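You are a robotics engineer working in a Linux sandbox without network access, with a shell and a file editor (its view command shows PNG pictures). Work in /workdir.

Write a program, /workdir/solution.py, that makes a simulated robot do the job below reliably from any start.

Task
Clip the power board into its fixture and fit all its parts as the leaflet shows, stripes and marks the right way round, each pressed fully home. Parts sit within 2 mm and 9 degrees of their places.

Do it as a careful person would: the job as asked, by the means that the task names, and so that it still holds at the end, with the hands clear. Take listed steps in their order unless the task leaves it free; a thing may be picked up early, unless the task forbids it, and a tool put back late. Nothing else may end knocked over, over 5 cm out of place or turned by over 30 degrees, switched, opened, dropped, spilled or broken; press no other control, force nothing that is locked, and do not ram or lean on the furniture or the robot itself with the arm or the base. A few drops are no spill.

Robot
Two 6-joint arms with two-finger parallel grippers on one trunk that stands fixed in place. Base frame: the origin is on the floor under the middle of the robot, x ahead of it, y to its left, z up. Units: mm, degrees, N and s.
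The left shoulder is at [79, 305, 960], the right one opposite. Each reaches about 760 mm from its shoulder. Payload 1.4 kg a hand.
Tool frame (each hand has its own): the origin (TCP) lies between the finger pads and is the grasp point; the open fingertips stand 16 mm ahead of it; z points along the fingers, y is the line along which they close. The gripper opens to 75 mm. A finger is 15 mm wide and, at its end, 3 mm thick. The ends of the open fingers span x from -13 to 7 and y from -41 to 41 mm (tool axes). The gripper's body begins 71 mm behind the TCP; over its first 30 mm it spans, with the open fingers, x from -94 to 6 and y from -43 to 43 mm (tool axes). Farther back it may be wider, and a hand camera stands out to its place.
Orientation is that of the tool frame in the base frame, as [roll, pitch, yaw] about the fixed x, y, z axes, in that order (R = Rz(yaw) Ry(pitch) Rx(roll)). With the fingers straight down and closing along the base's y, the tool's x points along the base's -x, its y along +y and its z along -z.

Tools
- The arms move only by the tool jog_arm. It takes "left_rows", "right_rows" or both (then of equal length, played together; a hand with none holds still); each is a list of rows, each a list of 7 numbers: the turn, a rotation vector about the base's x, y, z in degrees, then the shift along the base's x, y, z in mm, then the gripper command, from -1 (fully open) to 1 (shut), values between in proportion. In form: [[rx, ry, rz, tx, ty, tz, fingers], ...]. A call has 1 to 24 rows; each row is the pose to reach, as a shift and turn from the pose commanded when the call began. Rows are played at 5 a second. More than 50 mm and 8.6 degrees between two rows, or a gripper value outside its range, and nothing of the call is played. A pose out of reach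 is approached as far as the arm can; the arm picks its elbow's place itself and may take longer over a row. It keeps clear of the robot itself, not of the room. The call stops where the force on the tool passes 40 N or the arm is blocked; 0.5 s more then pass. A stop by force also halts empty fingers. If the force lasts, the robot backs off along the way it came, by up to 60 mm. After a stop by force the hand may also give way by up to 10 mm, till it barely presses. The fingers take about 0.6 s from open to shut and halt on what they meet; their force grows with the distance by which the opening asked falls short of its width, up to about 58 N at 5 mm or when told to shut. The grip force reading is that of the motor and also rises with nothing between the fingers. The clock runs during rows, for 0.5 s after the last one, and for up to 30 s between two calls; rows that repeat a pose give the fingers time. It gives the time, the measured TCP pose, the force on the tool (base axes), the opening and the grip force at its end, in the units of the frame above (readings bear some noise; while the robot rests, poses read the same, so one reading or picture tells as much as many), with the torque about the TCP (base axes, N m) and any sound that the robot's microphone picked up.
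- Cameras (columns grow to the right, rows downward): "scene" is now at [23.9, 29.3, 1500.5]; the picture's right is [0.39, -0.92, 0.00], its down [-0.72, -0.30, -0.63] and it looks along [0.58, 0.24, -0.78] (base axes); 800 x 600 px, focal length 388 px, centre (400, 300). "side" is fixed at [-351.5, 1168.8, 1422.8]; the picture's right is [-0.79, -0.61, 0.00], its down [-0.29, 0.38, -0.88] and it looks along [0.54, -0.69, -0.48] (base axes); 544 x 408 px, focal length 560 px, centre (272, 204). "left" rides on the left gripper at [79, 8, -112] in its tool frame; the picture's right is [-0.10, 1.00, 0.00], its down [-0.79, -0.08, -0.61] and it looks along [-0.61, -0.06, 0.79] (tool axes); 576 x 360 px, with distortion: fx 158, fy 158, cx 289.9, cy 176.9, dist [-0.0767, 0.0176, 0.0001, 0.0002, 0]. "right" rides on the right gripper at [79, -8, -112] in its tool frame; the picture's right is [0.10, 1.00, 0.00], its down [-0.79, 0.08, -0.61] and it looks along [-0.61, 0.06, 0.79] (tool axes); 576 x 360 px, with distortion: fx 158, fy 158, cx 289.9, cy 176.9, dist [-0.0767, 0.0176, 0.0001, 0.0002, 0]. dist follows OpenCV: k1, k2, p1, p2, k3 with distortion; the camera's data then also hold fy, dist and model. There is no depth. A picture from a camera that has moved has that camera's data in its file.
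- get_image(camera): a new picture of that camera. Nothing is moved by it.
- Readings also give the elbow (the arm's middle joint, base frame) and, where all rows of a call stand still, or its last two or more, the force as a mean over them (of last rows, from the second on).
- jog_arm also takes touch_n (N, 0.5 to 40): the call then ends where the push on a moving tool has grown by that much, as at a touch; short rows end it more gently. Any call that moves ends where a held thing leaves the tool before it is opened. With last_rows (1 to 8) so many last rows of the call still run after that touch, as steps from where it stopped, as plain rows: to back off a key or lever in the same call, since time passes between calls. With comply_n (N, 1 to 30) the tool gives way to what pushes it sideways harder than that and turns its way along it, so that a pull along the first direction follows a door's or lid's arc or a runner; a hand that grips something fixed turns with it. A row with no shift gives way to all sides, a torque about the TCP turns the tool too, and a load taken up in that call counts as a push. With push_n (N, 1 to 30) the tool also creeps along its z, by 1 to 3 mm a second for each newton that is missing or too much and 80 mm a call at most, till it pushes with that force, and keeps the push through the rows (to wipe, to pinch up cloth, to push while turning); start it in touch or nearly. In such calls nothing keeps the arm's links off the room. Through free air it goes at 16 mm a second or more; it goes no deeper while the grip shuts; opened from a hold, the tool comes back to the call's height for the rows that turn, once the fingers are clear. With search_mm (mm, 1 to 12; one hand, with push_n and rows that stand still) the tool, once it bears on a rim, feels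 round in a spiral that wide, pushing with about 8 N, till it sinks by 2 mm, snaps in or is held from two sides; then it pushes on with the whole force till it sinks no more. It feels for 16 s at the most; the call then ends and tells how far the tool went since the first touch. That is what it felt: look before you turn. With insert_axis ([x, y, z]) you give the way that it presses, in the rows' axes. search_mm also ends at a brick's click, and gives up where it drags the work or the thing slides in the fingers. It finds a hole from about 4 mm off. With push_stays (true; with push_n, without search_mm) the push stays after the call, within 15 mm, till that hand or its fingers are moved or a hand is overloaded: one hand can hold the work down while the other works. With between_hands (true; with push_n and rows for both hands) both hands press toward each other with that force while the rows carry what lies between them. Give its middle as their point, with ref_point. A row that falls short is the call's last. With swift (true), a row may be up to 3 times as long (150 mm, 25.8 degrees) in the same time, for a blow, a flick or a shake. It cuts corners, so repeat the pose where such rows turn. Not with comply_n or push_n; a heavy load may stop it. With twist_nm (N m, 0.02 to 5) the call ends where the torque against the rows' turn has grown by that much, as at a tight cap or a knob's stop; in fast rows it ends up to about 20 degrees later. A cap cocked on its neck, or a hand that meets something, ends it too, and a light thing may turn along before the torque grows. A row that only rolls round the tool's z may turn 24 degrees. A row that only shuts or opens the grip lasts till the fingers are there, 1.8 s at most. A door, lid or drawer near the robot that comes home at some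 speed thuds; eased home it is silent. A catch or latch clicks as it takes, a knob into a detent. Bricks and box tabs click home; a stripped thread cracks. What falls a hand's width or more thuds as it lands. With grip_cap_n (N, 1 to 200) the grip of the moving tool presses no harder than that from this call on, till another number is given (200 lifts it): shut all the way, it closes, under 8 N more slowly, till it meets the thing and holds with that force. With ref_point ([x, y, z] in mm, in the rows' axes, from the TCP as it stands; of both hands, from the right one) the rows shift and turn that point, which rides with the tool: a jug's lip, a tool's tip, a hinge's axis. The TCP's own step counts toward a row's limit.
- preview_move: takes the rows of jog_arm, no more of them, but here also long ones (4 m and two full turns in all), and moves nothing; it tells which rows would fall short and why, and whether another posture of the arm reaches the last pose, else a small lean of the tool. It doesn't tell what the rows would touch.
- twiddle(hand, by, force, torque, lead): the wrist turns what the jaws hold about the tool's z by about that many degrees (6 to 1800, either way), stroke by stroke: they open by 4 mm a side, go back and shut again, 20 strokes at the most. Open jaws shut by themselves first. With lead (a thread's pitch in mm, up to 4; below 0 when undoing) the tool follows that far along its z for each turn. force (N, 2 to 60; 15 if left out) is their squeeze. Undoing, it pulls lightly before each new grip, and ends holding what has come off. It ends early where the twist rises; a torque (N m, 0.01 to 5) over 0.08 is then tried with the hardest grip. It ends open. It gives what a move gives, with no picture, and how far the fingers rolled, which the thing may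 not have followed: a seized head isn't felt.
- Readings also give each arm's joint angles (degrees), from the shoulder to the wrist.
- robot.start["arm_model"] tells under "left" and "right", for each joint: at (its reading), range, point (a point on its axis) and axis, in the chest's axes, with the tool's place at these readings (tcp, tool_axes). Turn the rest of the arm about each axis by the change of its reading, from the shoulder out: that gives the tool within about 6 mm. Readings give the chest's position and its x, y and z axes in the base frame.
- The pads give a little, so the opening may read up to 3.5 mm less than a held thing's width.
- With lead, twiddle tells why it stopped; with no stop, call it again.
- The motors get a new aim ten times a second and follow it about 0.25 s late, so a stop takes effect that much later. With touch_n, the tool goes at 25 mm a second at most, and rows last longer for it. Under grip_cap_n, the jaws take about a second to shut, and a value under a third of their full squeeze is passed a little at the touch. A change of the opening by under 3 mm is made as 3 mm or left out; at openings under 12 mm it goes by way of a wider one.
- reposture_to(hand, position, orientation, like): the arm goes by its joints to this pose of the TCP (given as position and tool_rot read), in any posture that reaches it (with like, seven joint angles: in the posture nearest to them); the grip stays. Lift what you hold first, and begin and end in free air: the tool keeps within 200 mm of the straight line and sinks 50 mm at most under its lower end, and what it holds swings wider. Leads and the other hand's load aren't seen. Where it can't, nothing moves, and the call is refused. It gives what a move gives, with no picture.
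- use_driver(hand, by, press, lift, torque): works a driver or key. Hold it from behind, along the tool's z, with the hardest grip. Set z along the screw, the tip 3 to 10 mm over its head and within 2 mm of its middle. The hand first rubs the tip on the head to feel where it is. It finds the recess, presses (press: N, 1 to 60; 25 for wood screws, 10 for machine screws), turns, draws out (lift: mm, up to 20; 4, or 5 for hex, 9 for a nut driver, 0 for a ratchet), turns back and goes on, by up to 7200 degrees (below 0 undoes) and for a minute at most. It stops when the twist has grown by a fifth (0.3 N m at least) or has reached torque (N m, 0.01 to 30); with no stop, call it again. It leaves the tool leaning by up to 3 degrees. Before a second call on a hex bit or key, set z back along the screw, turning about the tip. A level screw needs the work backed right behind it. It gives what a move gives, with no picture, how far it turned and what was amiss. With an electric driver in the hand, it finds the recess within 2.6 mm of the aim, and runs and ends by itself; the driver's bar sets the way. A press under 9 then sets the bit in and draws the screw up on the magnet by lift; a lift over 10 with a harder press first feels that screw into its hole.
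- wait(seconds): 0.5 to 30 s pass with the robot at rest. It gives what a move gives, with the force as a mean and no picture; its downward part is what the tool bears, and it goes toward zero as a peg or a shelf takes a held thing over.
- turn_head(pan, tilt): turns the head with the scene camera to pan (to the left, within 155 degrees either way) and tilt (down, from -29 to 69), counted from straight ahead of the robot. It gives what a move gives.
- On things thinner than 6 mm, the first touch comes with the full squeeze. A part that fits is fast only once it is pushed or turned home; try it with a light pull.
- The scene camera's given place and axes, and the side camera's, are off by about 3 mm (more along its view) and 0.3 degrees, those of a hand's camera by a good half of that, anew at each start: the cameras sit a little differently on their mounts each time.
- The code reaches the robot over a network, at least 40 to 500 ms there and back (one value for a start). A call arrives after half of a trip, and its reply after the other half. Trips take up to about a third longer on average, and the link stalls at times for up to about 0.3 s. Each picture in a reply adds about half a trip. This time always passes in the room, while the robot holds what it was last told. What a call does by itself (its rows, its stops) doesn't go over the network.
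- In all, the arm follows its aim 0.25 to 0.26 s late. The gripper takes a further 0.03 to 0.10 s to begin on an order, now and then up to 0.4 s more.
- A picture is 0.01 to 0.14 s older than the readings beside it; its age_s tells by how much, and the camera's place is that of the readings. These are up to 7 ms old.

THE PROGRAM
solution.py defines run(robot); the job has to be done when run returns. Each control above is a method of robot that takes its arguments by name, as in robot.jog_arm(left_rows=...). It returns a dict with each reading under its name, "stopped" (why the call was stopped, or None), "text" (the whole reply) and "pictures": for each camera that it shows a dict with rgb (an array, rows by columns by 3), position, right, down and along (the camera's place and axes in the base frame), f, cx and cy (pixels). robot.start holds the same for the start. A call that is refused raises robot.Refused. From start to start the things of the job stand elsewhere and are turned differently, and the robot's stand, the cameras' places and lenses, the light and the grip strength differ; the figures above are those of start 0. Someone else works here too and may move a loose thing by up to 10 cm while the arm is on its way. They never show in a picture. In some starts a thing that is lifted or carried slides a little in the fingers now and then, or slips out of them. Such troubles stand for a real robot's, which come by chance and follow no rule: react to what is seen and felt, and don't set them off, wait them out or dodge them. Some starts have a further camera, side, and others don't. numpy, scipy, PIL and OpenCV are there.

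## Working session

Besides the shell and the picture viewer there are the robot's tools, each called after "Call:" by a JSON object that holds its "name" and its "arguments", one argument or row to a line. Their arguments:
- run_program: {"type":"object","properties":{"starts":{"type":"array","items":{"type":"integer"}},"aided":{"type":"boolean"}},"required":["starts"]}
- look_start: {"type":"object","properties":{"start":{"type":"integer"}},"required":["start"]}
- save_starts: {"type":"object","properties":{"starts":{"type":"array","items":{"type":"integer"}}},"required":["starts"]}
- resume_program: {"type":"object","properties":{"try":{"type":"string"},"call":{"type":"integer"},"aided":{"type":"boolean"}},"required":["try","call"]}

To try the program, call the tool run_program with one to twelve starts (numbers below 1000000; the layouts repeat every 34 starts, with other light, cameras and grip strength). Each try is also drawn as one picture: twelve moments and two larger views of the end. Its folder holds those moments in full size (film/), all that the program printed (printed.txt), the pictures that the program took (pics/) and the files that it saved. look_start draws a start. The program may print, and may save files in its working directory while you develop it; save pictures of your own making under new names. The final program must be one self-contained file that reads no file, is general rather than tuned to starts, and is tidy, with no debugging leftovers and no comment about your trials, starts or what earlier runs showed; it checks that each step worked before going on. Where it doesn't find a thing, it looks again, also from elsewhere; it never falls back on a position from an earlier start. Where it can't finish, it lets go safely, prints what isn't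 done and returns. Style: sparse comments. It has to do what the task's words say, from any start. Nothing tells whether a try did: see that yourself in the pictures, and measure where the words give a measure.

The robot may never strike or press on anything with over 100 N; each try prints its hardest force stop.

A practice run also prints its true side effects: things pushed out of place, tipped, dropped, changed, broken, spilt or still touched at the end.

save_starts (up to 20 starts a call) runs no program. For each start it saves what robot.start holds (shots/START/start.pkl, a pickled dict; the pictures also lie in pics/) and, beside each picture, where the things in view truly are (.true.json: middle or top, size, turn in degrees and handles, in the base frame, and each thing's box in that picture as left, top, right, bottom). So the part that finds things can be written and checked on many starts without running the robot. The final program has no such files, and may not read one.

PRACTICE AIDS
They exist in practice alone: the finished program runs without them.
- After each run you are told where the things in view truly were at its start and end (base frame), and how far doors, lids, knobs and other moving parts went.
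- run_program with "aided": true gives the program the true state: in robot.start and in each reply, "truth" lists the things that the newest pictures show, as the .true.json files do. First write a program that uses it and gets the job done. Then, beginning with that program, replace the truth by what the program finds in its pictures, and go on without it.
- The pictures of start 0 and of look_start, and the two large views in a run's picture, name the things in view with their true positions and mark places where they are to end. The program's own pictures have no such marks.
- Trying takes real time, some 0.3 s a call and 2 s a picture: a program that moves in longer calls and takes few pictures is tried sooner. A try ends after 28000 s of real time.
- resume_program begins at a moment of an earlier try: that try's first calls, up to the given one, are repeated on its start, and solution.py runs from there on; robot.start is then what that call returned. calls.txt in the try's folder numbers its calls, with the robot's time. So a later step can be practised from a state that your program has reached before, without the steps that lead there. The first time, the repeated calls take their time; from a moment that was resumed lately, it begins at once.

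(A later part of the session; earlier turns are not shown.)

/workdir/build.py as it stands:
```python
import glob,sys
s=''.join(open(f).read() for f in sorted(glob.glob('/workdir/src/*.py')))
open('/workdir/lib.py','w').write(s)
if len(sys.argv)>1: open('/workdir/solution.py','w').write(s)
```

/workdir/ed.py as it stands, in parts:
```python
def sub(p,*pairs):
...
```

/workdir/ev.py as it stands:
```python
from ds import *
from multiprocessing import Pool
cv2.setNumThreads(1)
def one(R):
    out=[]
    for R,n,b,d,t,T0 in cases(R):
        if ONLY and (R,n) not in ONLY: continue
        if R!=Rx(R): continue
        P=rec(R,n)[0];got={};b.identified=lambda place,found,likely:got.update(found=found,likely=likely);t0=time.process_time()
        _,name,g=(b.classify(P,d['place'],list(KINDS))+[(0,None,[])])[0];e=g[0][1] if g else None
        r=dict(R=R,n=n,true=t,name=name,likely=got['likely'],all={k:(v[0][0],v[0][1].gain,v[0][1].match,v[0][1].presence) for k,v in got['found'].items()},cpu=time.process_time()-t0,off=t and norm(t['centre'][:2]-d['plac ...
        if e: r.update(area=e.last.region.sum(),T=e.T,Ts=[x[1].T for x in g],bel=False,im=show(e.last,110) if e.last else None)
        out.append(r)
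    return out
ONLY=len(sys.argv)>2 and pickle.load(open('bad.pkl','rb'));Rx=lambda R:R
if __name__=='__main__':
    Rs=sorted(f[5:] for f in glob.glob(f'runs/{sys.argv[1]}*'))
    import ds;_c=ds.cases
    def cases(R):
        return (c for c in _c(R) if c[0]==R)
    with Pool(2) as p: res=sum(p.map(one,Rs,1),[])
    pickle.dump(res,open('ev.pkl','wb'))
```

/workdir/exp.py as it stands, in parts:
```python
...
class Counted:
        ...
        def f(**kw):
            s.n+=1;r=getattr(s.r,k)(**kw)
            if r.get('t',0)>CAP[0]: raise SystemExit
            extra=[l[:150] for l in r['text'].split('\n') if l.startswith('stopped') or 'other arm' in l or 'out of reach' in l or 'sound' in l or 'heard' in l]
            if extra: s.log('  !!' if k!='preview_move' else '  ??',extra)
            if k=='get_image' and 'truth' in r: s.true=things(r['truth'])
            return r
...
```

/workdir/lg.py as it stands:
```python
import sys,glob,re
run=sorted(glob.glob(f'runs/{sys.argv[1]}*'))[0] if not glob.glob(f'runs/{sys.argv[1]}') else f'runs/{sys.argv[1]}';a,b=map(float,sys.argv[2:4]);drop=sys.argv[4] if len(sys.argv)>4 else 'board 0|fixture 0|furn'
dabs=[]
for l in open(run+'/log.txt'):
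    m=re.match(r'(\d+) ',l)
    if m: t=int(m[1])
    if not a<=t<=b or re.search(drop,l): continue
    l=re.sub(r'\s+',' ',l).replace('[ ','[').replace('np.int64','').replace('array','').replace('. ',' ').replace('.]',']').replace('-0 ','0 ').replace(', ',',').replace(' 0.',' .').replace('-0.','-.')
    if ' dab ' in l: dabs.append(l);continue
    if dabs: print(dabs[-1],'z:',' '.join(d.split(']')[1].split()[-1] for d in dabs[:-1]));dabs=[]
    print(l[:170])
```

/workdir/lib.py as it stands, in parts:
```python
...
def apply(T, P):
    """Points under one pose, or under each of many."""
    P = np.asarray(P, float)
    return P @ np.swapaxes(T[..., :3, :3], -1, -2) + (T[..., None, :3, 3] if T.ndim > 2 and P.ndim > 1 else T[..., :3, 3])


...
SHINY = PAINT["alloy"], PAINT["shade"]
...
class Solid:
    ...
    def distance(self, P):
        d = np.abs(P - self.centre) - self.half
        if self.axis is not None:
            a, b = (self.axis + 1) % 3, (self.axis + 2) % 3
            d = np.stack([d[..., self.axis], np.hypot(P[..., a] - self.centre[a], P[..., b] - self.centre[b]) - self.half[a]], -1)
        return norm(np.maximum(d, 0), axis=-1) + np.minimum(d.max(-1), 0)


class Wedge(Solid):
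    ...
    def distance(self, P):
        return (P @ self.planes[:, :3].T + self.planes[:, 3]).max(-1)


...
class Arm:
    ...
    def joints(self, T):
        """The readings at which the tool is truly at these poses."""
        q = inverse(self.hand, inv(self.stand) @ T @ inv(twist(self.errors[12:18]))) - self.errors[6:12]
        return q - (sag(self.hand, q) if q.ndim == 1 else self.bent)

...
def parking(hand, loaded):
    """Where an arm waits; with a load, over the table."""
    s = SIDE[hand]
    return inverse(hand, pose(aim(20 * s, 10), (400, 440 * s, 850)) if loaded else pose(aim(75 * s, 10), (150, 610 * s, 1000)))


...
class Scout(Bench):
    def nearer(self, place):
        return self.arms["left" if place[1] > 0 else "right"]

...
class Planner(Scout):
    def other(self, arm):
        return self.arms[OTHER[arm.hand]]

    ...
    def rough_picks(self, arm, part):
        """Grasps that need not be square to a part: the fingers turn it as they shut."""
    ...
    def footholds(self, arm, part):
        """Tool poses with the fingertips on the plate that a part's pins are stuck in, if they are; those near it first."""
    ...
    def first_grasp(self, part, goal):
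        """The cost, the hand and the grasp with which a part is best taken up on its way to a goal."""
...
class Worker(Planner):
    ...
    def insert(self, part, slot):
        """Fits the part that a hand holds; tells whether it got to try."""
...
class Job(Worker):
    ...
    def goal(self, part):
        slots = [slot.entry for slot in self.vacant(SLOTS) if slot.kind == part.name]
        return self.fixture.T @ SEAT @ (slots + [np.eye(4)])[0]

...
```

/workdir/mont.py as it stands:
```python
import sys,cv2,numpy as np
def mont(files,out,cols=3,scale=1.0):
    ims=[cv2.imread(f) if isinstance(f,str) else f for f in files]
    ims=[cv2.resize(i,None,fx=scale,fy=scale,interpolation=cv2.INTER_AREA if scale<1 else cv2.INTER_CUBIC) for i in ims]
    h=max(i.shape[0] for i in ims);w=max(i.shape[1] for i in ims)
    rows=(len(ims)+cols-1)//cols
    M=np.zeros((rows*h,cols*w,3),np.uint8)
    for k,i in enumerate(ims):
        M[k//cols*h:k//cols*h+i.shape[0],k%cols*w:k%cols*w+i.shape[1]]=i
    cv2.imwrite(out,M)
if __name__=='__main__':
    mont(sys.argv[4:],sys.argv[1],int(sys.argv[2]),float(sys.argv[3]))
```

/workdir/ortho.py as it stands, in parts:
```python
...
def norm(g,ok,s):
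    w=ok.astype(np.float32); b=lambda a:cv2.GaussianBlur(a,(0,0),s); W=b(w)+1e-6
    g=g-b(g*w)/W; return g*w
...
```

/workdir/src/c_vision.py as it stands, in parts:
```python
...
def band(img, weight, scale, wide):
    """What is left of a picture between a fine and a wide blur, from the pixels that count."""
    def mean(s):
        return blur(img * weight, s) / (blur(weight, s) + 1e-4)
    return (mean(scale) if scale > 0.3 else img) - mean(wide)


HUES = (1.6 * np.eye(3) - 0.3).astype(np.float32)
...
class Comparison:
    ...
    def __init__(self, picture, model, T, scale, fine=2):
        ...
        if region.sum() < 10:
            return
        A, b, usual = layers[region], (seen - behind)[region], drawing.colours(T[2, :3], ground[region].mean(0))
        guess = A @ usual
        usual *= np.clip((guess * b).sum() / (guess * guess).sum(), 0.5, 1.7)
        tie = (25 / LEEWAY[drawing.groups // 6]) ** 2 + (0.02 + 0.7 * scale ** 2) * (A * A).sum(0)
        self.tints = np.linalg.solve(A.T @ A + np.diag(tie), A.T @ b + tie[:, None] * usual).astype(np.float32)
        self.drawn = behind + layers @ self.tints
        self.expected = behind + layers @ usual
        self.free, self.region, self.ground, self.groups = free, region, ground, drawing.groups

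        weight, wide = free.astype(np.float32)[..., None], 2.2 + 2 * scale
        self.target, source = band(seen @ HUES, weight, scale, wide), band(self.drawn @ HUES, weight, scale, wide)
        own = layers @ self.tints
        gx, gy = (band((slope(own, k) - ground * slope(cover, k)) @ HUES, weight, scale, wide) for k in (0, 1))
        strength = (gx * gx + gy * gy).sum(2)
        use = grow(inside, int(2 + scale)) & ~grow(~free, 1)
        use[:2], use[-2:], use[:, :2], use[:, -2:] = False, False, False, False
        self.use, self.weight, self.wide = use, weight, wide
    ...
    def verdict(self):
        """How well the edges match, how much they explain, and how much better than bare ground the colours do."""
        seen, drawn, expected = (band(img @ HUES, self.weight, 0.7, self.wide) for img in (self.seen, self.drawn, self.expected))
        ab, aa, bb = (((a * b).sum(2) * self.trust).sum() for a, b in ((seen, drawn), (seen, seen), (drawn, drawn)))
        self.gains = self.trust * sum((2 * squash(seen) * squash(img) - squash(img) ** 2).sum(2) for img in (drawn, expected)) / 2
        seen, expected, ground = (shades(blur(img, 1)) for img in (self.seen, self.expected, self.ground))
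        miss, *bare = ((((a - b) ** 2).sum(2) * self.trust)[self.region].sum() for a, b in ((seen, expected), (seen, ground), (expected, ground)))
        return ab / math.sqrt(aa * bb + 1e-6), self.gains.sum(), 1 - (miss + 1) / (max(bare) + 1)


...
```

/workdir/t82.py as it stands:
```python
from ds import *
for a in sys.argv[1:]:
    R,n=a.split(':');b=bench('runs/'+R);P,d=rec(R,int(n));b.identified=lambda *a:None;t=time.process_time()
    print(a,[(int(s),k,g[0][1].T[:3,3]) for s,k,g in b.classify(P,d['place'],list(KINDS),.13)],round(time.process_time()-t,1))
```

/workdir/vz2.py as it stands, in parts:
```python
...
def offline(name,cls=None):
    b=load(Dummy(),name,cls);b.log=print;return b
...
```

```bash
cd /workdir && grep -h "furn\|base\|seize\|plan\|!!" runs/045_start24/log.txt runs/045_start58/log.txt | cut -c1-150; python lg.py 045_start12 70 130 'board' | cut -c1-200; rm -f v/*; python - <<'E'
import cv2,numpy as np
a=[cv2.imread(f'/workdir/runs/045_start{s}/odd001.jpg')[60:380,60:780] for s in (24,58)]
cv2.imwrite('/workdir/v/a.png',np.vstack(a))
E
```

```text
9  furn [(1824, 0.46), (1827, 0.46)]
9  furn [(856, 0.75)]
9  furn [(906, 0.83)]
9  furn [(-97, 0.34)]
105 base [  1.  751.1]
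105 plan transformer 4.22 right (np.int64(42), array([  0. ,  15.8,  22.7,  93.3,  93.3, -49.9]))
121   seize right True 31.5 33 [-0.  -1.   0.  -0.2  0.  -0.3]
149 plan transformer 0.36 left (np.int64(42), array([  0. ,  -7.9,  23. , -98.6,  98.6,  44.3]))
174   seize left True 42.0 42 [-0.3 -0.   0.  -0.   0.1  0.2]
229 base [  1.  744.8]
229 plan transformer 0.35 left (np.int64(42), array([  0. ,  -7. ,  19.7, -99.8,  99.8,  43. ]))
256   seize left True 41.5 42 [ 1.2 -0.   0.   0.  -0.2 -0.2]
295 base [  1.  750.3]
295 plan three-way terminal 1.0 left (np.int64(14), array([   1.2,    0. ,   22. ,   -0. , -172.2,   -0. ]))
316   seize left True 12.9 14 [-0.  -0.  -0.   0.   0.  -0.1]
8  furn [(2318, 0.53), (2311, 0.53)]
8  furn [(760, 0.78)]
8  furn [(765, 0.82)]
8  furn [(-76, 0.32)]
92 base [  1.  749.9]
92 plan transformer inf None None
105   seize right True 31.4 33 [ 0.  -0.3  0.  -0.2  0.   0.1]
114   !! ['heard: thud, thud']
81 ident 17 [666 -98] regulato 747 m0.63 p0.77 | header 415 m0.45 p0.86 | fuse 136 m0.46 p0.67 | 
81 weigh 4 [(0,0,96),(2,0,55),(3,0,-374),(1,0,-398)] 
98 weigh 2 [(0,0,22),(1,-41,31)] 
98 see 18 r regulator .5 -388 .63 [0 0 0 0 0 0] |T -1 2 -1 y-10 t0 
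98 weigh 2 [(0,0,-411),(1,-32,-487)] 
98 see 19 r regulator .26 -438 .66 [0 0 0 0 0 0] |T -1 2 -1 y-10 t0 
98 ident 20 [655.3 -77.7] regulato 752 m0.73 p0.81 | header 373 m0.57 p0.90 | fuse 194 m0.49 p0.56 | 
98 weigh 4 [(0,0,315),(2,0,307),(1,0,-135),(3,0,-152)] 
107 weigh 2 [(0,0,-292),(1,-7,-376)] 
107 see 21 r regulator .75 -122 .65 [0 0 0 0 0 0] |T 0 0 -1 y1 t1 
107 see 22 r regulator .75 -127 .65 [0 0 0 0 0 0] |T 0 0 -1 y1 t1 
107 ident 23 [656.8 -80.2] header 669 m0.46 p0.70 | fuse 380 m0.73 p0.75 | 
120 see 24 r regulator .76 -158 .64 [0 0 0 0 0 0] |T 0 0 -1 y1 t1 
120 see 25 r regulator .76 -157 .64 [0 0 0 0 0 0] |T 0 0 -1 y1 t1 
120 ident 26 [656.8 -80.2] header 739 m0.50 p0.73 | fuse 390 m0.68 p0.77 | 
```

View /workdir/v/a.png

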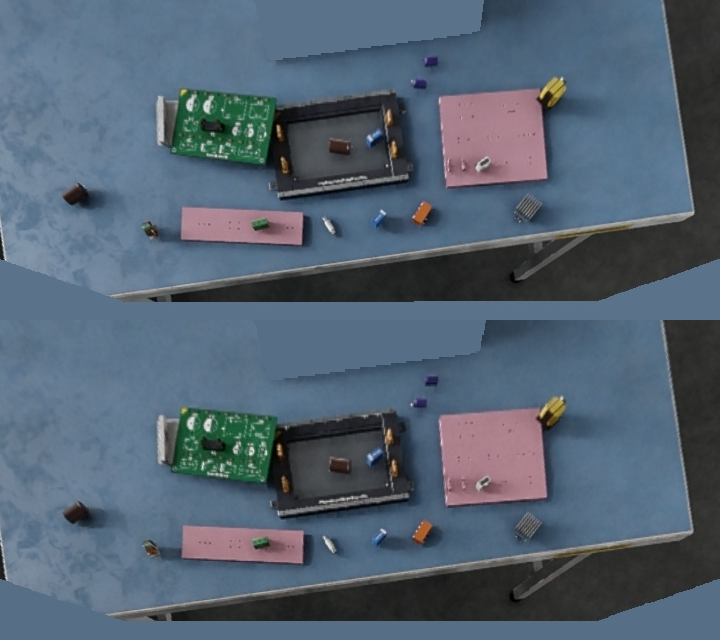

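```bash
cd /workdir && cat fits.py; rm -f v/*; python - <<'E'
import sys;sys.path.insert(0,'/workdir')
from vz2 import *
ims=[cv2.resize(cv2.imread(f'/workdir/runs/045_start12/fit{n:03d}.jpg'),None,fx=.8,fy=.8) for n in (17,18,20,21,24,26)]
mont(ims,'/workdir/v/a.png',3,1)
E
sed -n 133,145p runs/045_start24/calls.txt
```

```text
import sys,cv2,glob,numpy as np
from mont import mont
run=glob.glob(f'runs/{sys.argv[1]}*')[0];ns=[]
for a in sys.argv[3:]:
    p=list(map(int,a.split(':')));ns+=list(range(*p)) if len(p)>1 else p
ims=[]
for n in ns:
    i=cv2.imread(f'{run}/fit{n:03d}.jpg')
    if i is not None: cv2.putText(i,str(n),(2,14),0,.5,(0,255,255),1);ims.append(i)
mont(ims,'v/a.png',int(sys.argv[2]),.8)
133 310.1 s get_image
134 311.9 s jog_arm
135 313.1 s jog_arm
136 314.3 s jog_arm
137 315.6 s jog_arm
138 333.0 s jog_arm
139 333.4 s get_image
140 340.3 s jog_arm
141 342.0 s jog_arm
142 343.1 s reposture_to
143 344.9 s jog_arm
144 346.4 s jog_arm
145 347.9 s jog_arm
```

View /workdir/v/a.png

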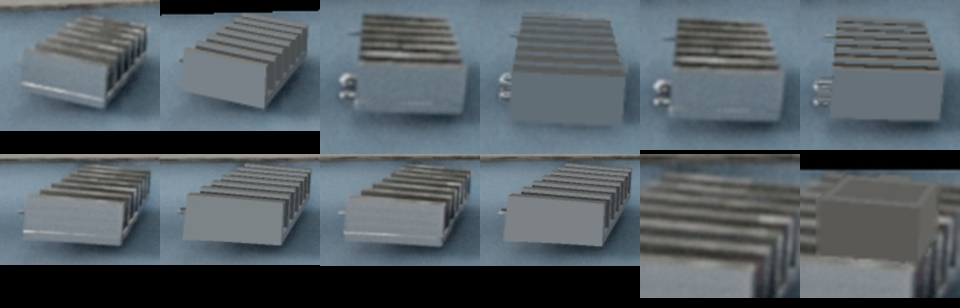

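```bash
cd /workdir && cat > e8.py <<'E'
from ed import sub
sub('src/c_vision.py',('''        self.expected = behind + layers @ usual
''','''        self.expected = behind + layers @ usual
        self.likely = self.expected + layers @ ((self.tints - usual) * np.isin(drawing.groups // 6, SHINY)[:, None]) * 0.6
'''),('''        seen, drawn, expected = (band(img @ HUES, self.weight, 0.7, self.wide) for img in (self.seen, self.drawn, self.expected))''',
'''        seen, drawn, likely = (band(img @ HUES, self.weight, 0.7, self.wide) for img in (self.seen, self.drawn, self.likely))'''),
('for img in (drawn, expected)) / 2','for img in (drawn, likely)) / 2'))
E
python e8.py; python build.py; python t82.py 045_start12:17 045_start12:20 045_start12:23 045_start12:26; cat evs.py; time python ev.py 042; python evs.py | tail -30 | cut -c1-220
```

```text
from ds import *
res=[r for r in pickle.load(open('ev.pkl','rb')) if len(sys.argv)<2 or r['R']!='038_start2'];print(len(res),'cpu',np.mean([r['cpu'] for r in res]));ims=[];good={};bad=set()
def right(T,t):
    y=(deg(heading(T))-t['yaw']+180)%360-180;ti=deg(math.acos(T[2,2].clip(-1,1)))-t['tilt']
    if t['name']=='fuse': return abs((y+90)%180-90)<15
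    if t['name']=='choke': y=(y+90)%180-90
    return 'capac' in t['name'] or abs(y)<15 and abs(ti)<15
for r in res:
    t=r['true'];a=r['all'].get(r['name']);acc=a and a[0]>130
    if t and r['off']>22 and not acc: continue
    tag='' if not t and not acc else 'FALSE' if not t else 'KIND' if t['name']!=r['name'] else 'REJ' if not acc else '' if right(r['T'],t) else 'pose' if any(right(T,t) for T in r['Ts']) else 'POSE'
    if t and not tag: good.setdefault(t['name'],[]).append((a[0]/r['area'],*a[1:]))
    if tag:
        bad.add((r['R'],r['n']))
        print(r['R'][9:],r['n'],tag,t and t['name'][:8],a and round(a[0]/r['area'],2),r.get('bel') and 'bel' or '',*[f"{k[:7]} {v[0]:.0f} {v[1]:.0f} {v[2]:.2f} {v[3]:.2f} |".replace('0.','.') for k,v in sorted(r['all'].items(),key=lambda i:-i[1][0])[:2 if tag=='KIND' else 1]],(int(r['likely'].get(t['name'],0)),int(max(r['likely'].values(),default=0))) if tag=='KIND' else '')
        if r.get('im') is not None and tag!='pose': i=r['im'].copy();cv2.putText(i,f"{r['R'][9:]}:{r['n']}",(2,12),0,.4,(0,255,255),1);ims.append(i)
for k,v in good.items(): print(k[:8],len(v),np.percentile(v,(0,10,50),axis=0).T.round(2).tolist())
mont(ims[:40],'v/a.png',5,1)
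if 'keep' in sys.argv: pickle.dump(bad,open('bad.pkl','wb'))
Still running in the background as job /tmp/bash_jobs.1000/168d123a6e5f (pid 8386).Traceback (most recent call last):
  File "/workdir/t82.py", line 3, in <module>
    R,n=a.split(':');b=bench('runs/'+R);P,d=rec(R,int(n));b.identified=lambda *a:None;t=time.process_time()
                       ~~~~~^^^^^^^^^^^
  File "/workdir/ds.py", line 4, in bench
    st=sorted(glob.glob(R+'/state*'),key=lambda f:int(f.split('state')[-1][:-4]))[-1];return offline(st[5:-4])
       ~~~~~~~~~~~~~~~~~~~~~~~~~~~~~~~~~~~~~~~~~~~~~~~~~~~~~~~~~~~~~~~~~~~~~~~~~~^^^^
IndexError: list index out of range
```

```bash
cd /workdir && cat > t84.py <<'E'
from vz2 import *
b=offline('040_start24/state209')
for a in b.arms.values(): a.droop,a.friction,a.weight=np.zeros(6),FRICTION,0;a.q=parking(a.hand,False)
for name in ('header','three-way terminal','transformer'):
    p=[p for p in b.parts if p.name==name][0];c,arm,G=b.first_grasp(p,b.goal(p))
    if arm is None: arm=b.nearer(p.middle);G=b.rough_picks(arm,p)
    W=p.T;arm.q=arm.joints(p.T@G.T[0]);arm.gap=arm.opening=G.width[0];p.put(inv(arm.tool)@W,np.eye(6),arm);h=b.other(arm)
    print(name,arm.hand,[(apply(inv(T)@W,(0,0,0)),m.distance(apply(inv(T)@W,np.array(p.model.legs)-2.5*UP))) for m,T in b.furniture if norm(T[:3,3]-W[:3,3])<200])
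    for gap in (75,10):
        h.gap=h.opening=gap;t=time.process_time();f=next(b.footholds(h,p),None);print('  ',gap,f is not None and (f[:3,3],f[:3,2]),time.process_time()-t)
    p.put(W,np.eye(6));arm.q=parking(arm.hand,False)
E
python t84.py
```

```text
header right [(array([-29.3, -55.9,  13.1]), array([2.1, 1. ]))]
   75 False 0.0007757199999998132
   10 False 0.0006044299999998781
three-way terminal left [(array([35.4,  1.8, 11.9]), array([0.4, 0.4, 0.5]))]
   75 False 0.0006829000000001528
   10 False 0.0006224599999997693
transformer right [(array([113.4,  66. ,   8.2]), array([14.2, -3.1, 30.9, 21.7, 12.5]))]
   75 False 0.0006538900000006009
   10 False 0.0005989300000006637
```

```bash
cd /workdir; ls; ls /tmp/bash_jobs.1000/168d123a6e5f; cat /tmp/bash_jobs.1000/168d123a6e5f/rc; tail -40 /tmp/bash_jobs.1000/168d123a6e5f/stdout; ps aux --sort=-%cpu | head -5; wc -l src/*.py; df -h . | tail -1
```

```text
__pycache__
bad.pkl
build.py
cal.pkl
cr.py
crop.py
dabs.py
dbg.py
dev.py
dl.py
ds.py
e1.py
e2.py
e3.py
e4.py
e5.py
e6.py
e7.py
e8.py
ed.py
ev.log
ev.pkl
ev.py
evs.py
exp.py
fits.py
geo.py
kin.py
last.sh
lg.py
lib.py
lr.py
mock.py
mont.py
o1.txt
o2.txt
off.py
ortho.py
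ov.py
pics
rot.py
runs
shots
sm.py
solution.py
src
src_ctx10
st.py
start0
sv.py
t1.py
t10.py
t11.py
t12.py
t13.py
t14.py
t15.py
t16.py
t17.py
t18.py
t19.py
t2.py
t20.py
t21.py
t22.py
t23.py
t24.py
t25.py
t26.py
t27.py
t28.py
t3.py
t30.py
t31.py
t32.py
t33.py
t34.py
t4.py
t40.py
t41.py
t42.py
t43.py
t44.py
t45.py
t46.py
t47.py
t48.py
t49.py
t5.py
t50.py
t51.py
t52.py
t53.py
t54.py
t6.py
t60.py
t61.py
t62.py
t63.py
t64.py
t7.py
t70.py
t71.py
t72.py
t73.py
t74.py
t75.py
t76.py
t77.py
t78.py
t79.py
t8.py
t80.py
t81.py
t82.py
t83.py
t84.py
t9.py
tab.py
tl.py
tn.py
tune.py
v
vz.py
vz2.py
pid
stderr
stdout
waiter
from ds import *
res=[r for r in pickle.load(open('ev.pkl','rb')) if len(sys.argv)<2 or r['R']!='038_start2'];print(len(res),'cpu',np.mean([r['cpu'] for r in res]));ims=[];good={};bad=set()
def right(T,t):
    y=(deg(heading(T))-t['yaw']+180)%360-180;ti=deg(math.acos(T[2,2].clip(-1,1)))-t['tilt']
    if t['name']=='fuse': return abs((y+90)%180-90)<15
    if t['name']=='choke': y=(y+90)%180-90
    return 'capac' in t['name'] or abs(y)<15 and abs(ti)<15
for r in res:
    t=r['true'];a=r['all'].get(r['name']);acc=a and a[0]>130
    if t and r['off']>22 and not acc: continue
    tag='' if not t and not acc else 'FALSE' if not t else 'KIND' if t['name']!=r['name'] else 'REJ' if not acc else '' if right(r['T'],t) else 'pose' if any(right(T,t) for T in r['Ts']) else 'POSE'
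    if t and not tag: good.setdefault(t['name'],[]).append((a[0]/r['area'],*a[1:]))
    if tag:
        bad.add((r['R'],r['n']))
        print(r['R'][9:],r['n'],tag,t and t['name'][:8],a and round(a[0]/r['area'],2),r.get('bel') and 'bel' or '',*[f"{k[:7]} {v[0]:.0f} {v[1]:.0f} {v[2]:.2f} {v[3]:.2f} |".replace('0.','.') for k,v in sorted(r['all'].items(),key=lambda i:-i[1][0])[:2 if tag=='KIND' else 1]],(int(r['likely'].get(t['name'],0)),int(max(r['likely'].values(),default=0))) if tag=='KIND' else '')
        if r.get('im') is not None and tag!='pose': i=r['im'].copy();cv2.putText(i,f"{r['R'][9:]}:{r['n']}",(2,12),0,.4,(0,255,255),1);ims.append(i)
for k,v in good.items(): print(k[:8],len(v),np.percentile(v,(0,10,50),axis=0).T.round(2).tolist())
mont(ims[:40],'v/a.png',5,1)
if 'keep' in sys.argv: pickle.dump(bad,open('bad.pkl','wb'))
USER       PID %CPU %MEM    VSZ   RSS TTY      STAT START   TIME COMMAND
root         1  0.4  0.3  67880 14472 ?        S<Ll Jan03   3:10 /process_api --firecracker-init --addr 0.0.0.0:2024 --max-ws-buffer-size 32768 --block-local-connections --log-vsock-port 5002 --control-vsock-port 5001 --listen-vsock-port 2024 --tcp-readiness-only --auth-required
   197 src/a_geometry.py
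   440 src/b_models.py
   428 src/c_vision.py
   309 src/d_robot.py
   123 src/e_grasps.py
   326 src/f_cell.py
   308 src/g_find.py
   176 src/h_plan.py
   400 src/i_work.py
   305 src/j_job.py
  3012 total
/dev/vda        252G  6.9G   75G   9% /cat: /tmp/bash_jobs.1000/168d123a6e5f/rc: No such file or directory
```

```bash
cd /workdir; cat src/i_work.py
```

```text
# ---------------------------------------------------------------- handling

def raised(T, height):
    """A tool pose lifted without taking a finger toward what lies between them."""
    return shifted(T, height * unit(UP - T[2, 1] * T[:3, 1]))


def squared(kind, T):
    """How a part comes to sit in the tool frame when the fingers shut on it, and its width there."""
    across = T[1, :3]
    axis = int(np.argmax(np.abs(across)))
    if kind.axis is None or axis == kind.axis:
        normal = np.sign(across[axis]) * np.eye(3)[axis]
    else:
        normal, axis = unit(across * (np.arange(3) != kind.axis)), 1
    face = next(face for face in (*kind.pinches, *kind.makeshift, kind.ends) if face.across == axis)
    T = turned(T, rotation(np.cross(T[:3, :3] @ normal, (0, 1, 0))), apply(T, face.centre))
    return shifted(T, (0, -apply(T, face.centre)[1], 0)), round(2 * face.half[axis])


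class Hunt:
    """The search for the holes that a held thing goes into: it is dabbed down wherever they are likeliest to be.

    A spot is a shift along x and y and a turn, given as the way that it takes the pins."""

    def __init__(self, bench, part, base, seat, level, doubt):
        self.bench, self.arm, self.part, self.base, self.seat = bench, part.holder, part, base, seat
        self.spin = part.kind.alike[np.argmin(angle(base.T @ seat @ part.kind.alike, part.world))]
        self.lever = max(map(norm, part.model.legs), default=90)
        self.guesses = CHANCE.multivariate_normal(np.zeros(6), doubt, 600)[:, [0, 1, 5]] * (1, 1, self.lever) * CHANCE.choice((1, 1, 2), (600, 1))
        self.level, self.highest, self.landings, self.bias, self.spot = level, level + 2.2, np.zeros((0, 4)), np.zeros(3), None

    def over(self, *heights):
        turn = rz(self.spot[2] / self.lever)
        return [self.base.T @ self.seat @ pose(turn, (*self.spot[:2], self.level + z)) @ self.spin @ inv(self.part.T) for z in heights]

    def stance(self):
        """The thing's spot and height by the camera alone, as a load bends the arm more than it reads."""
        view, board = View(self.bench, self.arm), self.part is self.bench.board
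        off = inv(view.glance(self.base) @ self.seat) @ (view.glance(self.part) if board else self.part.world) @ inv(self.spin)
        return np.r_[off[:2, 3], heading(off) * self.lever, apply(off, BOARD_CORNERS * board)[:, 2].max()]

    def likeliest(self):
        close = np.exp(-cdist(self.guesses, self.landings[:, :3]) ** 2)
        odds = np.where(self.landings[:, 3] < self.level - 1, 0.1 + close, 1 - 0.9 * close).prod(1)
        return self.guesses[np.argmax(np.exp(-cdist(self.guesses, self.guesses) ** 2 / 1.5) @ odds)]

    def dab(self, push, spot=None):
        """Sets the thing down once; gives how far it sank."""
        rise = [] if self.spot is None else self.over(-2, -1, 0, 2, 4)
        self.spot = (self.likeliest() if spot is None else spot) - self.bias
        self.arm.settle(*self.over(6), 2, via=rise + self.over(6))
        self.arm.bear(push, apply(self.base.T @ self.seat, self.part.model.middle), *self.over(4, 2.5, 1, -0.5, -2))
        self.landings = np.r_[self.landings, [self.stance()]]
        self.bias += (self.landings[-1, :3] - self.spot - self.bias) / (min(len(self.landings), 4) + 0.4)
        self.level = min(np.percentile(self.landings[:, 3], 70, method="higher"), self.highest)
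        self.bench.dabbed(self.part, len(self.landings), self.spot, self.landings[-1], self.level)
        return self.level - self.landings[-1, 3]

    def leave(self):
        self.arm.glide(*self.over(-2, 0, 3, 6, 35), step=10)


class Worker(Planner):
    def look(self, arm, *things, least=0.4):
        view = View(self, arm)
        return all([view.observe(thing, least) for thing in things])

    def examine(self, view, part):
        """Finds a part that may have shifted, and which way round it is."""
        scale = 0.4 if part is self.board else 1
        if not part.holder:
            self.belief.blur(part, part.doubt((1.5, 1.5, 0.1), (0.3, 0.3, 3 * scale)))
        for least in (0.5, 0.6):
            if part.rivals:
                view.weigh(part)
            if view.observe(part, least):
                return True
            self.belief.blur(part, part.doubt((3, 0.3, 3), (1, 9 * scale, 1)) if part.holder else part.doubt((6, 6, 0.5), (2, 2, 10 * scale)))
        return False

    def check(self, part):
        """Looks at a loose part from new sides till it is clear how it lies."""
        arm, misses = self.nearer(part.middle), 0
        self.make_way(arm, part.middle)
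        for _ in range(3):
            if not self.face(arm, part):
                return
            view, before = View(self, arm), part.T
            if self.examine(view, part):
                if not part.doubtful and angle(before, part.T) < 12:
                    return
            elif part is self.board or not self.refind(view, part):
                misses += 1
                if misses > 1:
                    self.forget(part)

    def refind(self, view, part):
        found = self.classify(view.picture(part), part.middle, [part.name])
        for score, name, guesses in found:
            if name == part.name and score > 0.6 * found[0][0]:
                self.recognise(view, part, guesses)
                return True
        return False

    def meet(self, part, options, distance):
        """Brings a held part and the other hand together; gives the option that this came to."""
        giver, taker = part.holder, self.other(part.holder)
        for A, option in self.meetings(part, options, distance) if len(options) else []:
            goal = giver.joints(A)
            if not self.passable(giver, goal) or apart(giver.hand, goal, taker.q) < 25:
                self.park(taker)
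            now, giver.q = giver.q, goal
            clear = self.passable(taker, taker.joints(back(part.world @ option.T[0], distance)))
            giver.q = now
            if clear:
                self.travel(giver, goal)
                self.travel(taker, back(part.world @ option.T[0], distance), min(option.width[0] + 15, 75) if distance else None)
                return option

    def gauge(self, part):
        """Shows a held part to the other hand's camera, to learn how it sits in the fingers."""
        arm, helper = part.holder, self.other(part.holder)
        self.belief.blur(part, part.doubt((1.5, 0.1, 1.5), (0.3, 4, 0.3)) + spread(0, 5 * (np.arange(3) == part.kind.axis)))
        for k in range(4):
            if not self.meet(part, self.showings(part), 0):
                self.park(helper)
                continue
            views, before = [View(self, helper), View(self, arm)], part.T
            for view in views:
                view.take_bearings()
            seen = all([self.examine(view, part) for view in views])
            part.gauged = views[1].in_hand(part, part.T).T
            if seen and angle(before, part.T) < 8 and norm(before[:3, 3] - part.T[:3, 3]) < 4 and (k > 1 or not part.doubtful):
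                return
        if part.gauged is None:
            part.gauged = View(self, arm).in_hand(part, part.T).T

    def unmoved(self, part, view):
        """Whether a part still sits in the fingers as it was gauged."""
        now, then = view.in_hand(part, part.gauged), view.in_hand(part, part.gauged, 0.04)
        a, b = (view.picture().project(apply(view.arm.tool @ T, part.model.hull)) for T in (now.T, part.gauged))
        moved = self.slid(norm(a - b, axis=1).mean()) > 1.8 + 0.7 * part.slides and now.gain > then.gain + 15
        if moved or max(now.match, then.match) < 0.3 - 0.15 * part.slides:
            part.gauged, part.slides = None, part.slides + 1
        return part.gauged is not None

    def slid(self, x):
        return x

    def seize(self, arm, part):
        arm.grip(0)
        T, width = squared(part.kind, inv(arm.tool) @ part.world)
        if not width - 4.5 - PIN * (abs(T[1, 2]) > 0.9) < arm.gap < width + 3:
            arm.grip(min(width + 14, 75))
            return False
        giver, opening = part.holder, part.width + 12
        part.put(T, spread((1.2, 0.3, 1.2), (0.7, 3, 0.7), pose(T[:3, :3].T, apply(inv(T), TIP))), arm)
        part.width, arm.clamped, arm.weight = width, arm.gap, part.kind.weight
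        if giver:
            giver.grip(opening)
        return True

    def release(self, part, spare=12, rise=40):
        arm = part.holder
        part.put(part.world, spread(1, 20 / norm(part.model.box.half) + 0.5, pose(None, part.model.middle)))
        arm.grip(part.width + spare)
        arm.glide(raised(arm.tool, 12), raised(arm.tool, rise), step=10)

    def hold_plate(self, part):
        """Where a gripped part stands in the holes of a plate, holds that down with the other hand, and gives that hand."""
        helper = self.other(part.holder)
        for touch in self.footholds(helper, part):
            self.travel(helper, shifted(touch, 25 * UP), 10)
            helper.bear(14, None, *[shifted(touch, z * UP) for z in (15, 8, 4, 2, 0, -2)])
            return helper

    def pick(self, arm, part, grasp):
        G, twist = grasp.T[0], 1 - np.abs(grasp.T[0, :3, 1]).max() if part.kind.axis is None else 0
        self.make_way(arm, part.middle)
        self.travel(arm, raised(part.T @ G, 30), min(grasp.width[0] + 15 + 80 * twist, 75))
        view, before = View(self, arm), part.T
        seen = self.examine(view, part) or view.in_place(part)
        if not seen or norm(apply(before, part.model.middle) - part.middle) > 12 or angle(before, part.T) > 20:
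            self.check(part)
            return False
        arm.settle(raised(part.T @ G, 10), 2, 10)
        self.look(arm, part)
        arm.settle(part.T @ G, 1.2, 5)
        held, level = self.seize(arm, part), arm.tip[2]
        helper = held and self.hold_plate(part)
        arm.glide(raised(arm.tool, 10), shifted(arm.tool, 35 * UP), step=10)
        if not held:
            self.forget(part)
        if part is not self.board:
            part.suspect(part.kind.flips, -50)
            for pull in (14, 20, 26, 32):
                if arm.tip[2] < level + 15:
                    arm.bear(-pull, part.middle)
                    arm.bear(0, part.middle)
        if helper:
            helper.bear(0)
            helper.glide(shifted(helper.tool, 30 * UP), step=10)
        return True

    def shove(self, part):
        """Pushes a thing that can't be gripped where it lies a little way, with the shut fingers."""
        arm = self.nearer(part.middle)
        for way, touch in self.shoves(arm, part):
            self.make_way(arm, part.middle)
            self.travel(arm, shifted(touch, 30 * UP), 4)
            arm.settle(touch, 2)
            arm.glide(*[shifted(touch, d * way + z * UP) for d, z in ((30, 0), (24, 2), (24, 30))], step=5)
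            part.put(shifted(part.T, 22 * way), part.doubt((8, 8, 3), (4, 4, 15)))
            part.unsettle()
            return self.check(part)
        raise Trouble(f"no hand can get at the {part.name}")

    def forget(self, part):
        if part is self.board:
            self.board = None
        else:
            self.parts.remove(part)
            self.duds.append((part.name, part.middle))
        raise Trouble(f"the {part.name} is not where it was")

    def put_down(self, part, place):
        arm = part.holder
        self.make_way(arm, place[:3, 3])
        self.travel(arm, shifted(place, 25 * UP) @ inv(part.T))
        arm.glide(*[shifted(place, z * UP) @ inv(part.T) for z in (6, 3, 0, -2, -3.5)], step=8)
        self.release(part)
        part.put(place, part.doubt((5, 5, 1), (4, 4, 8)))
        part.unsettle()
        self.examine(View(self, arm), part)
        self.check(part)

    def hand_over(self, part, options):
        """Passes a part to the other hand; tells whether there is a way to."""
        giver, taker = part.holder, self.other(part.holder)
        grasp = self.meet(part, options, 55)
        if not grasp:
            return False
        view = View(self, giver)
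        view.take_bearings()
        if not self.unmoved(part, view):
            return True
        for distance in (25, 8, 0):
            view = View(self, taker)
            view.take_bearings()
            if not view.observe(part, 0.4) and distance > 20:
                part.gauged = None
                return True
            taker.settle(back(part.world @ grasp.T[0], distance), 1 + distance / 15, 5 + distance / 4)
        free = giver if self.seize(taker, part) else taker
        free.glide(back(free.tool, 15), back(free.tool, 55), step=10)
        if free is taker:
            raise Trouble(f"the {taker.hand} hand got no hold of the {part.name}")
        return True

    def dabbed(self, *a):
        pass

    def press(self, arm, point, most=35):
        """Bears down harder and harder till something snaps, short of the force at which the robot would back off."""
        start = arm.tool
        for push in [push for push in (8, 17, 23, 27, 31, 35) if arm.push < push <= most]:
            if self.rig.snapped or not arm.bear(push, point, start) or norm(arm.force) > 35:
                break
            self.pressed(arm, push)
        arm.bear(0, point, shifted(start, min((arm.tool - start)[2, 3], 0) * UP))
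        self.pressed(arm, 0)

    def pressed(self, *a):
        pass

    def lay_on(self, part, slot):
        """Sets the fuse down on its clips, again and again till it is midway between the holder's ends."""
        hunt = Hunt(self, part, self.board, slot.entry, 0, np.eye(6))
        for k in range(16):
            hunt.dab(1, np.zeros(3))
            if (np.abs(hunt.landings[-1, :2]) < np.array([0.35, 1.2]) + 0.04 * k).all():
                return True
        hunt.leave()
        return False

    def poke(self, arm, touch, point):
        """Presses on a point with the fingertips."""
        arm.opening = 10
        arm.settle(shifted(touch, 9 * UP), 0.8)
        arm.glide(*[shifted(touch, z * UP) for z in (7, 5, 3, 1, -1)])
        self.press(arm, point)
        arm.glide(shifted(arm.tool, 15 * UP), step=10)
        arm.opening = 44
        arm.glide(shifted(arm.tool, 25 * UP), step=10)

    def snap_in(self, arm, part, slot, R):
        """Presses the fuse through its clips, if it lies right on them."""
        view = View(self, arm)
        view.observe(self.board)
        entry = self.board.T @ slot.entry
        part.put(entry, spread((2, 1, 2), 3))
        seen, off = view.observe(part, 0.4), (inv(entry) @ part.T)[:3, 3]
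        self.dabbed(part, 99, off, off, seen)
        if not seen or (np.abs(off) < (1.2, 2.5, 9)).all():
            point = entry[:3, 3] - 3 * UP
            self.poke(arm, pose(R, point - R @ (0.75, 0, 21)), point)

    def tamp(self, arm, part):
        """Presses on a part's top."""
        point = apply(part.T, (*part.model.middle[:2], part.model.box.corners[:, 2].max()))
        for touch in self.touches(arm, point, part)[:1]:
            self.travel(arm, shifted(touch, 20 * UP), 10)
            self.look(arm, self.board)
            self.poke(arm, touch, point)

    def push_home(self, part, slot):
        """Finds the holes and presses the part in. The first dab goes wide, to learn how high it stands on its pins."""
        arm, kind = part.holder, part.kind
        doubt = part.doubt((0.7, 0.5, 0.7), (0.7, 2, 0.7)) + spread(0, (0, 0, 4 * (kind.axis == 2)))
        hunt = Hunt(self, part, self.board, slot.seat, PIN, doubt)
        for k in range(18):
            sunk = hunt.dab(12 if kind.snaps else 7, None if k else (-3.5 * np.sign(slot.place[0]), 0, 0))
            if sunk > 0.9 and (kind.snaps or sunk < 3.8):
                self.press(arm, part.middle, 35 if kind.snaps else 17)
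                sunk = hunt.level - hunt.stance()[3]
            if self.rig.snapped or sunk > 3.3:
                arm.bear(0, part.middle)
                return True
            if k > 1 and hunt.level < 1.3:
                break
        hunt.leave()
        return False

    def insert(self, part, slot):
        """Fits the part that a hand holds; tells whether it got to try."""
        arm, fuse = part.holder, part.name == "fuse"
        seat = slot.entry @ part.kind.alike[self.fitting(arm, part, self.board.T @ slot.entry, part.grasp)[1][0]]
        goal = self.board.T @ seat
        self.make_way(arm, goal[:3, 3])
        high = next(h for h in (14, 24, 34, 44, 54) if h > 50 or self.room(arm, (shifted(goal, h * UP) @ inv(part.T))[None], True)[0] > 8)
        self.travel(arm, shifted(goal, high * UP) @ inv(part.T))
        view = View(self, arm)
        view.observe(self.board)
        if not self.unmoved(part, view):
            return False
        arm.settle(shifted(self.board.T @ seat, high * UP) @ inv(part.T), 1.5)
        self.rig.snapped = False
        if not (self.lay_on if fuse else self.push_home)(part, slot):
            part.gauged = None
            part.suspect(part.kind.flips, -5)
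            raise Trouble(f"the {part.name} doesn't go in")
        R = arm.tool[:3, :3]
        self.release(part, 6)
        part.slot, part.rivals, part.credit = slot, [], 40
        if fuse:
            self.snap_in(arm, part, slot, R)
        part.put(self.board.T @ slot.seat, part.doubt(0.3, 0.5))
        if part.kind.snaps and not self.rig.snapped and not fuse:
            self.tamp(arm, part)
        self.audit(arm, part)
        return True

    def sits(self, part, view):
        """Whether a picture shows a part down in its seat, level and the right way round."""
        seat, picture = self.board.T @ part.slot.seat, view.picture(part)
        found = fit(picture, part.model, seat, part.doubt((0.7, 0.7, 3), (3, 3, 1)))
        self.note(view, part, found)
        off = inv(seat) @ found.T
        self.turned_round(off)
        if not convincing(found, 0.4) or abs(off[2, 3]) > 2.2 or off[2, 2] < math.cos(rad(6)):
            return False
        right, wrong = (fit(picture, part.model, seat @ pose(rz(a)), spread(0.7, 1), (0.7, 0, 0)).gain for a in (0, math.pi))
        part.credit += (right - wrong) * part.kind.marked
        part.eyes.append(apply(inv(seat), view.arm.eye))
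        return part.credit > 0

    def audit(self, arm, *parts):
        """Makes sure that some parts sit right, and the other fitted ones in sight; what doesn't counts as loose again."""
        view = View(self, arm)
        if view.observe(self.board):
            parts += tuple(part for part in self.parts if part.slot and part not in parts and view.shows(part))
        amiss = [part for part in parts if not self.sits(part, view)]
        for part in list(amiss):
            for looker in (arm, arm, self.other(arm), self.other(arm)):
                if part in amiss and self.face(looker, part):
                    view = View(self, looker)
                    view.observe(self.board)
                    amiss = [other for other in amiss if not ((other is part or view.shows(other)) and self.sits(other, view))]
        for part in amiss:
            part.slot = None
            part.put(part.T, part.doubt(3, 6))
            part.suspect(part.kind.flips, -10)
        if amiss:
            raise Trouble(f"the {amiss[0].name} doesn't sit right")

    def turned_round(self, *a):
        pass
```

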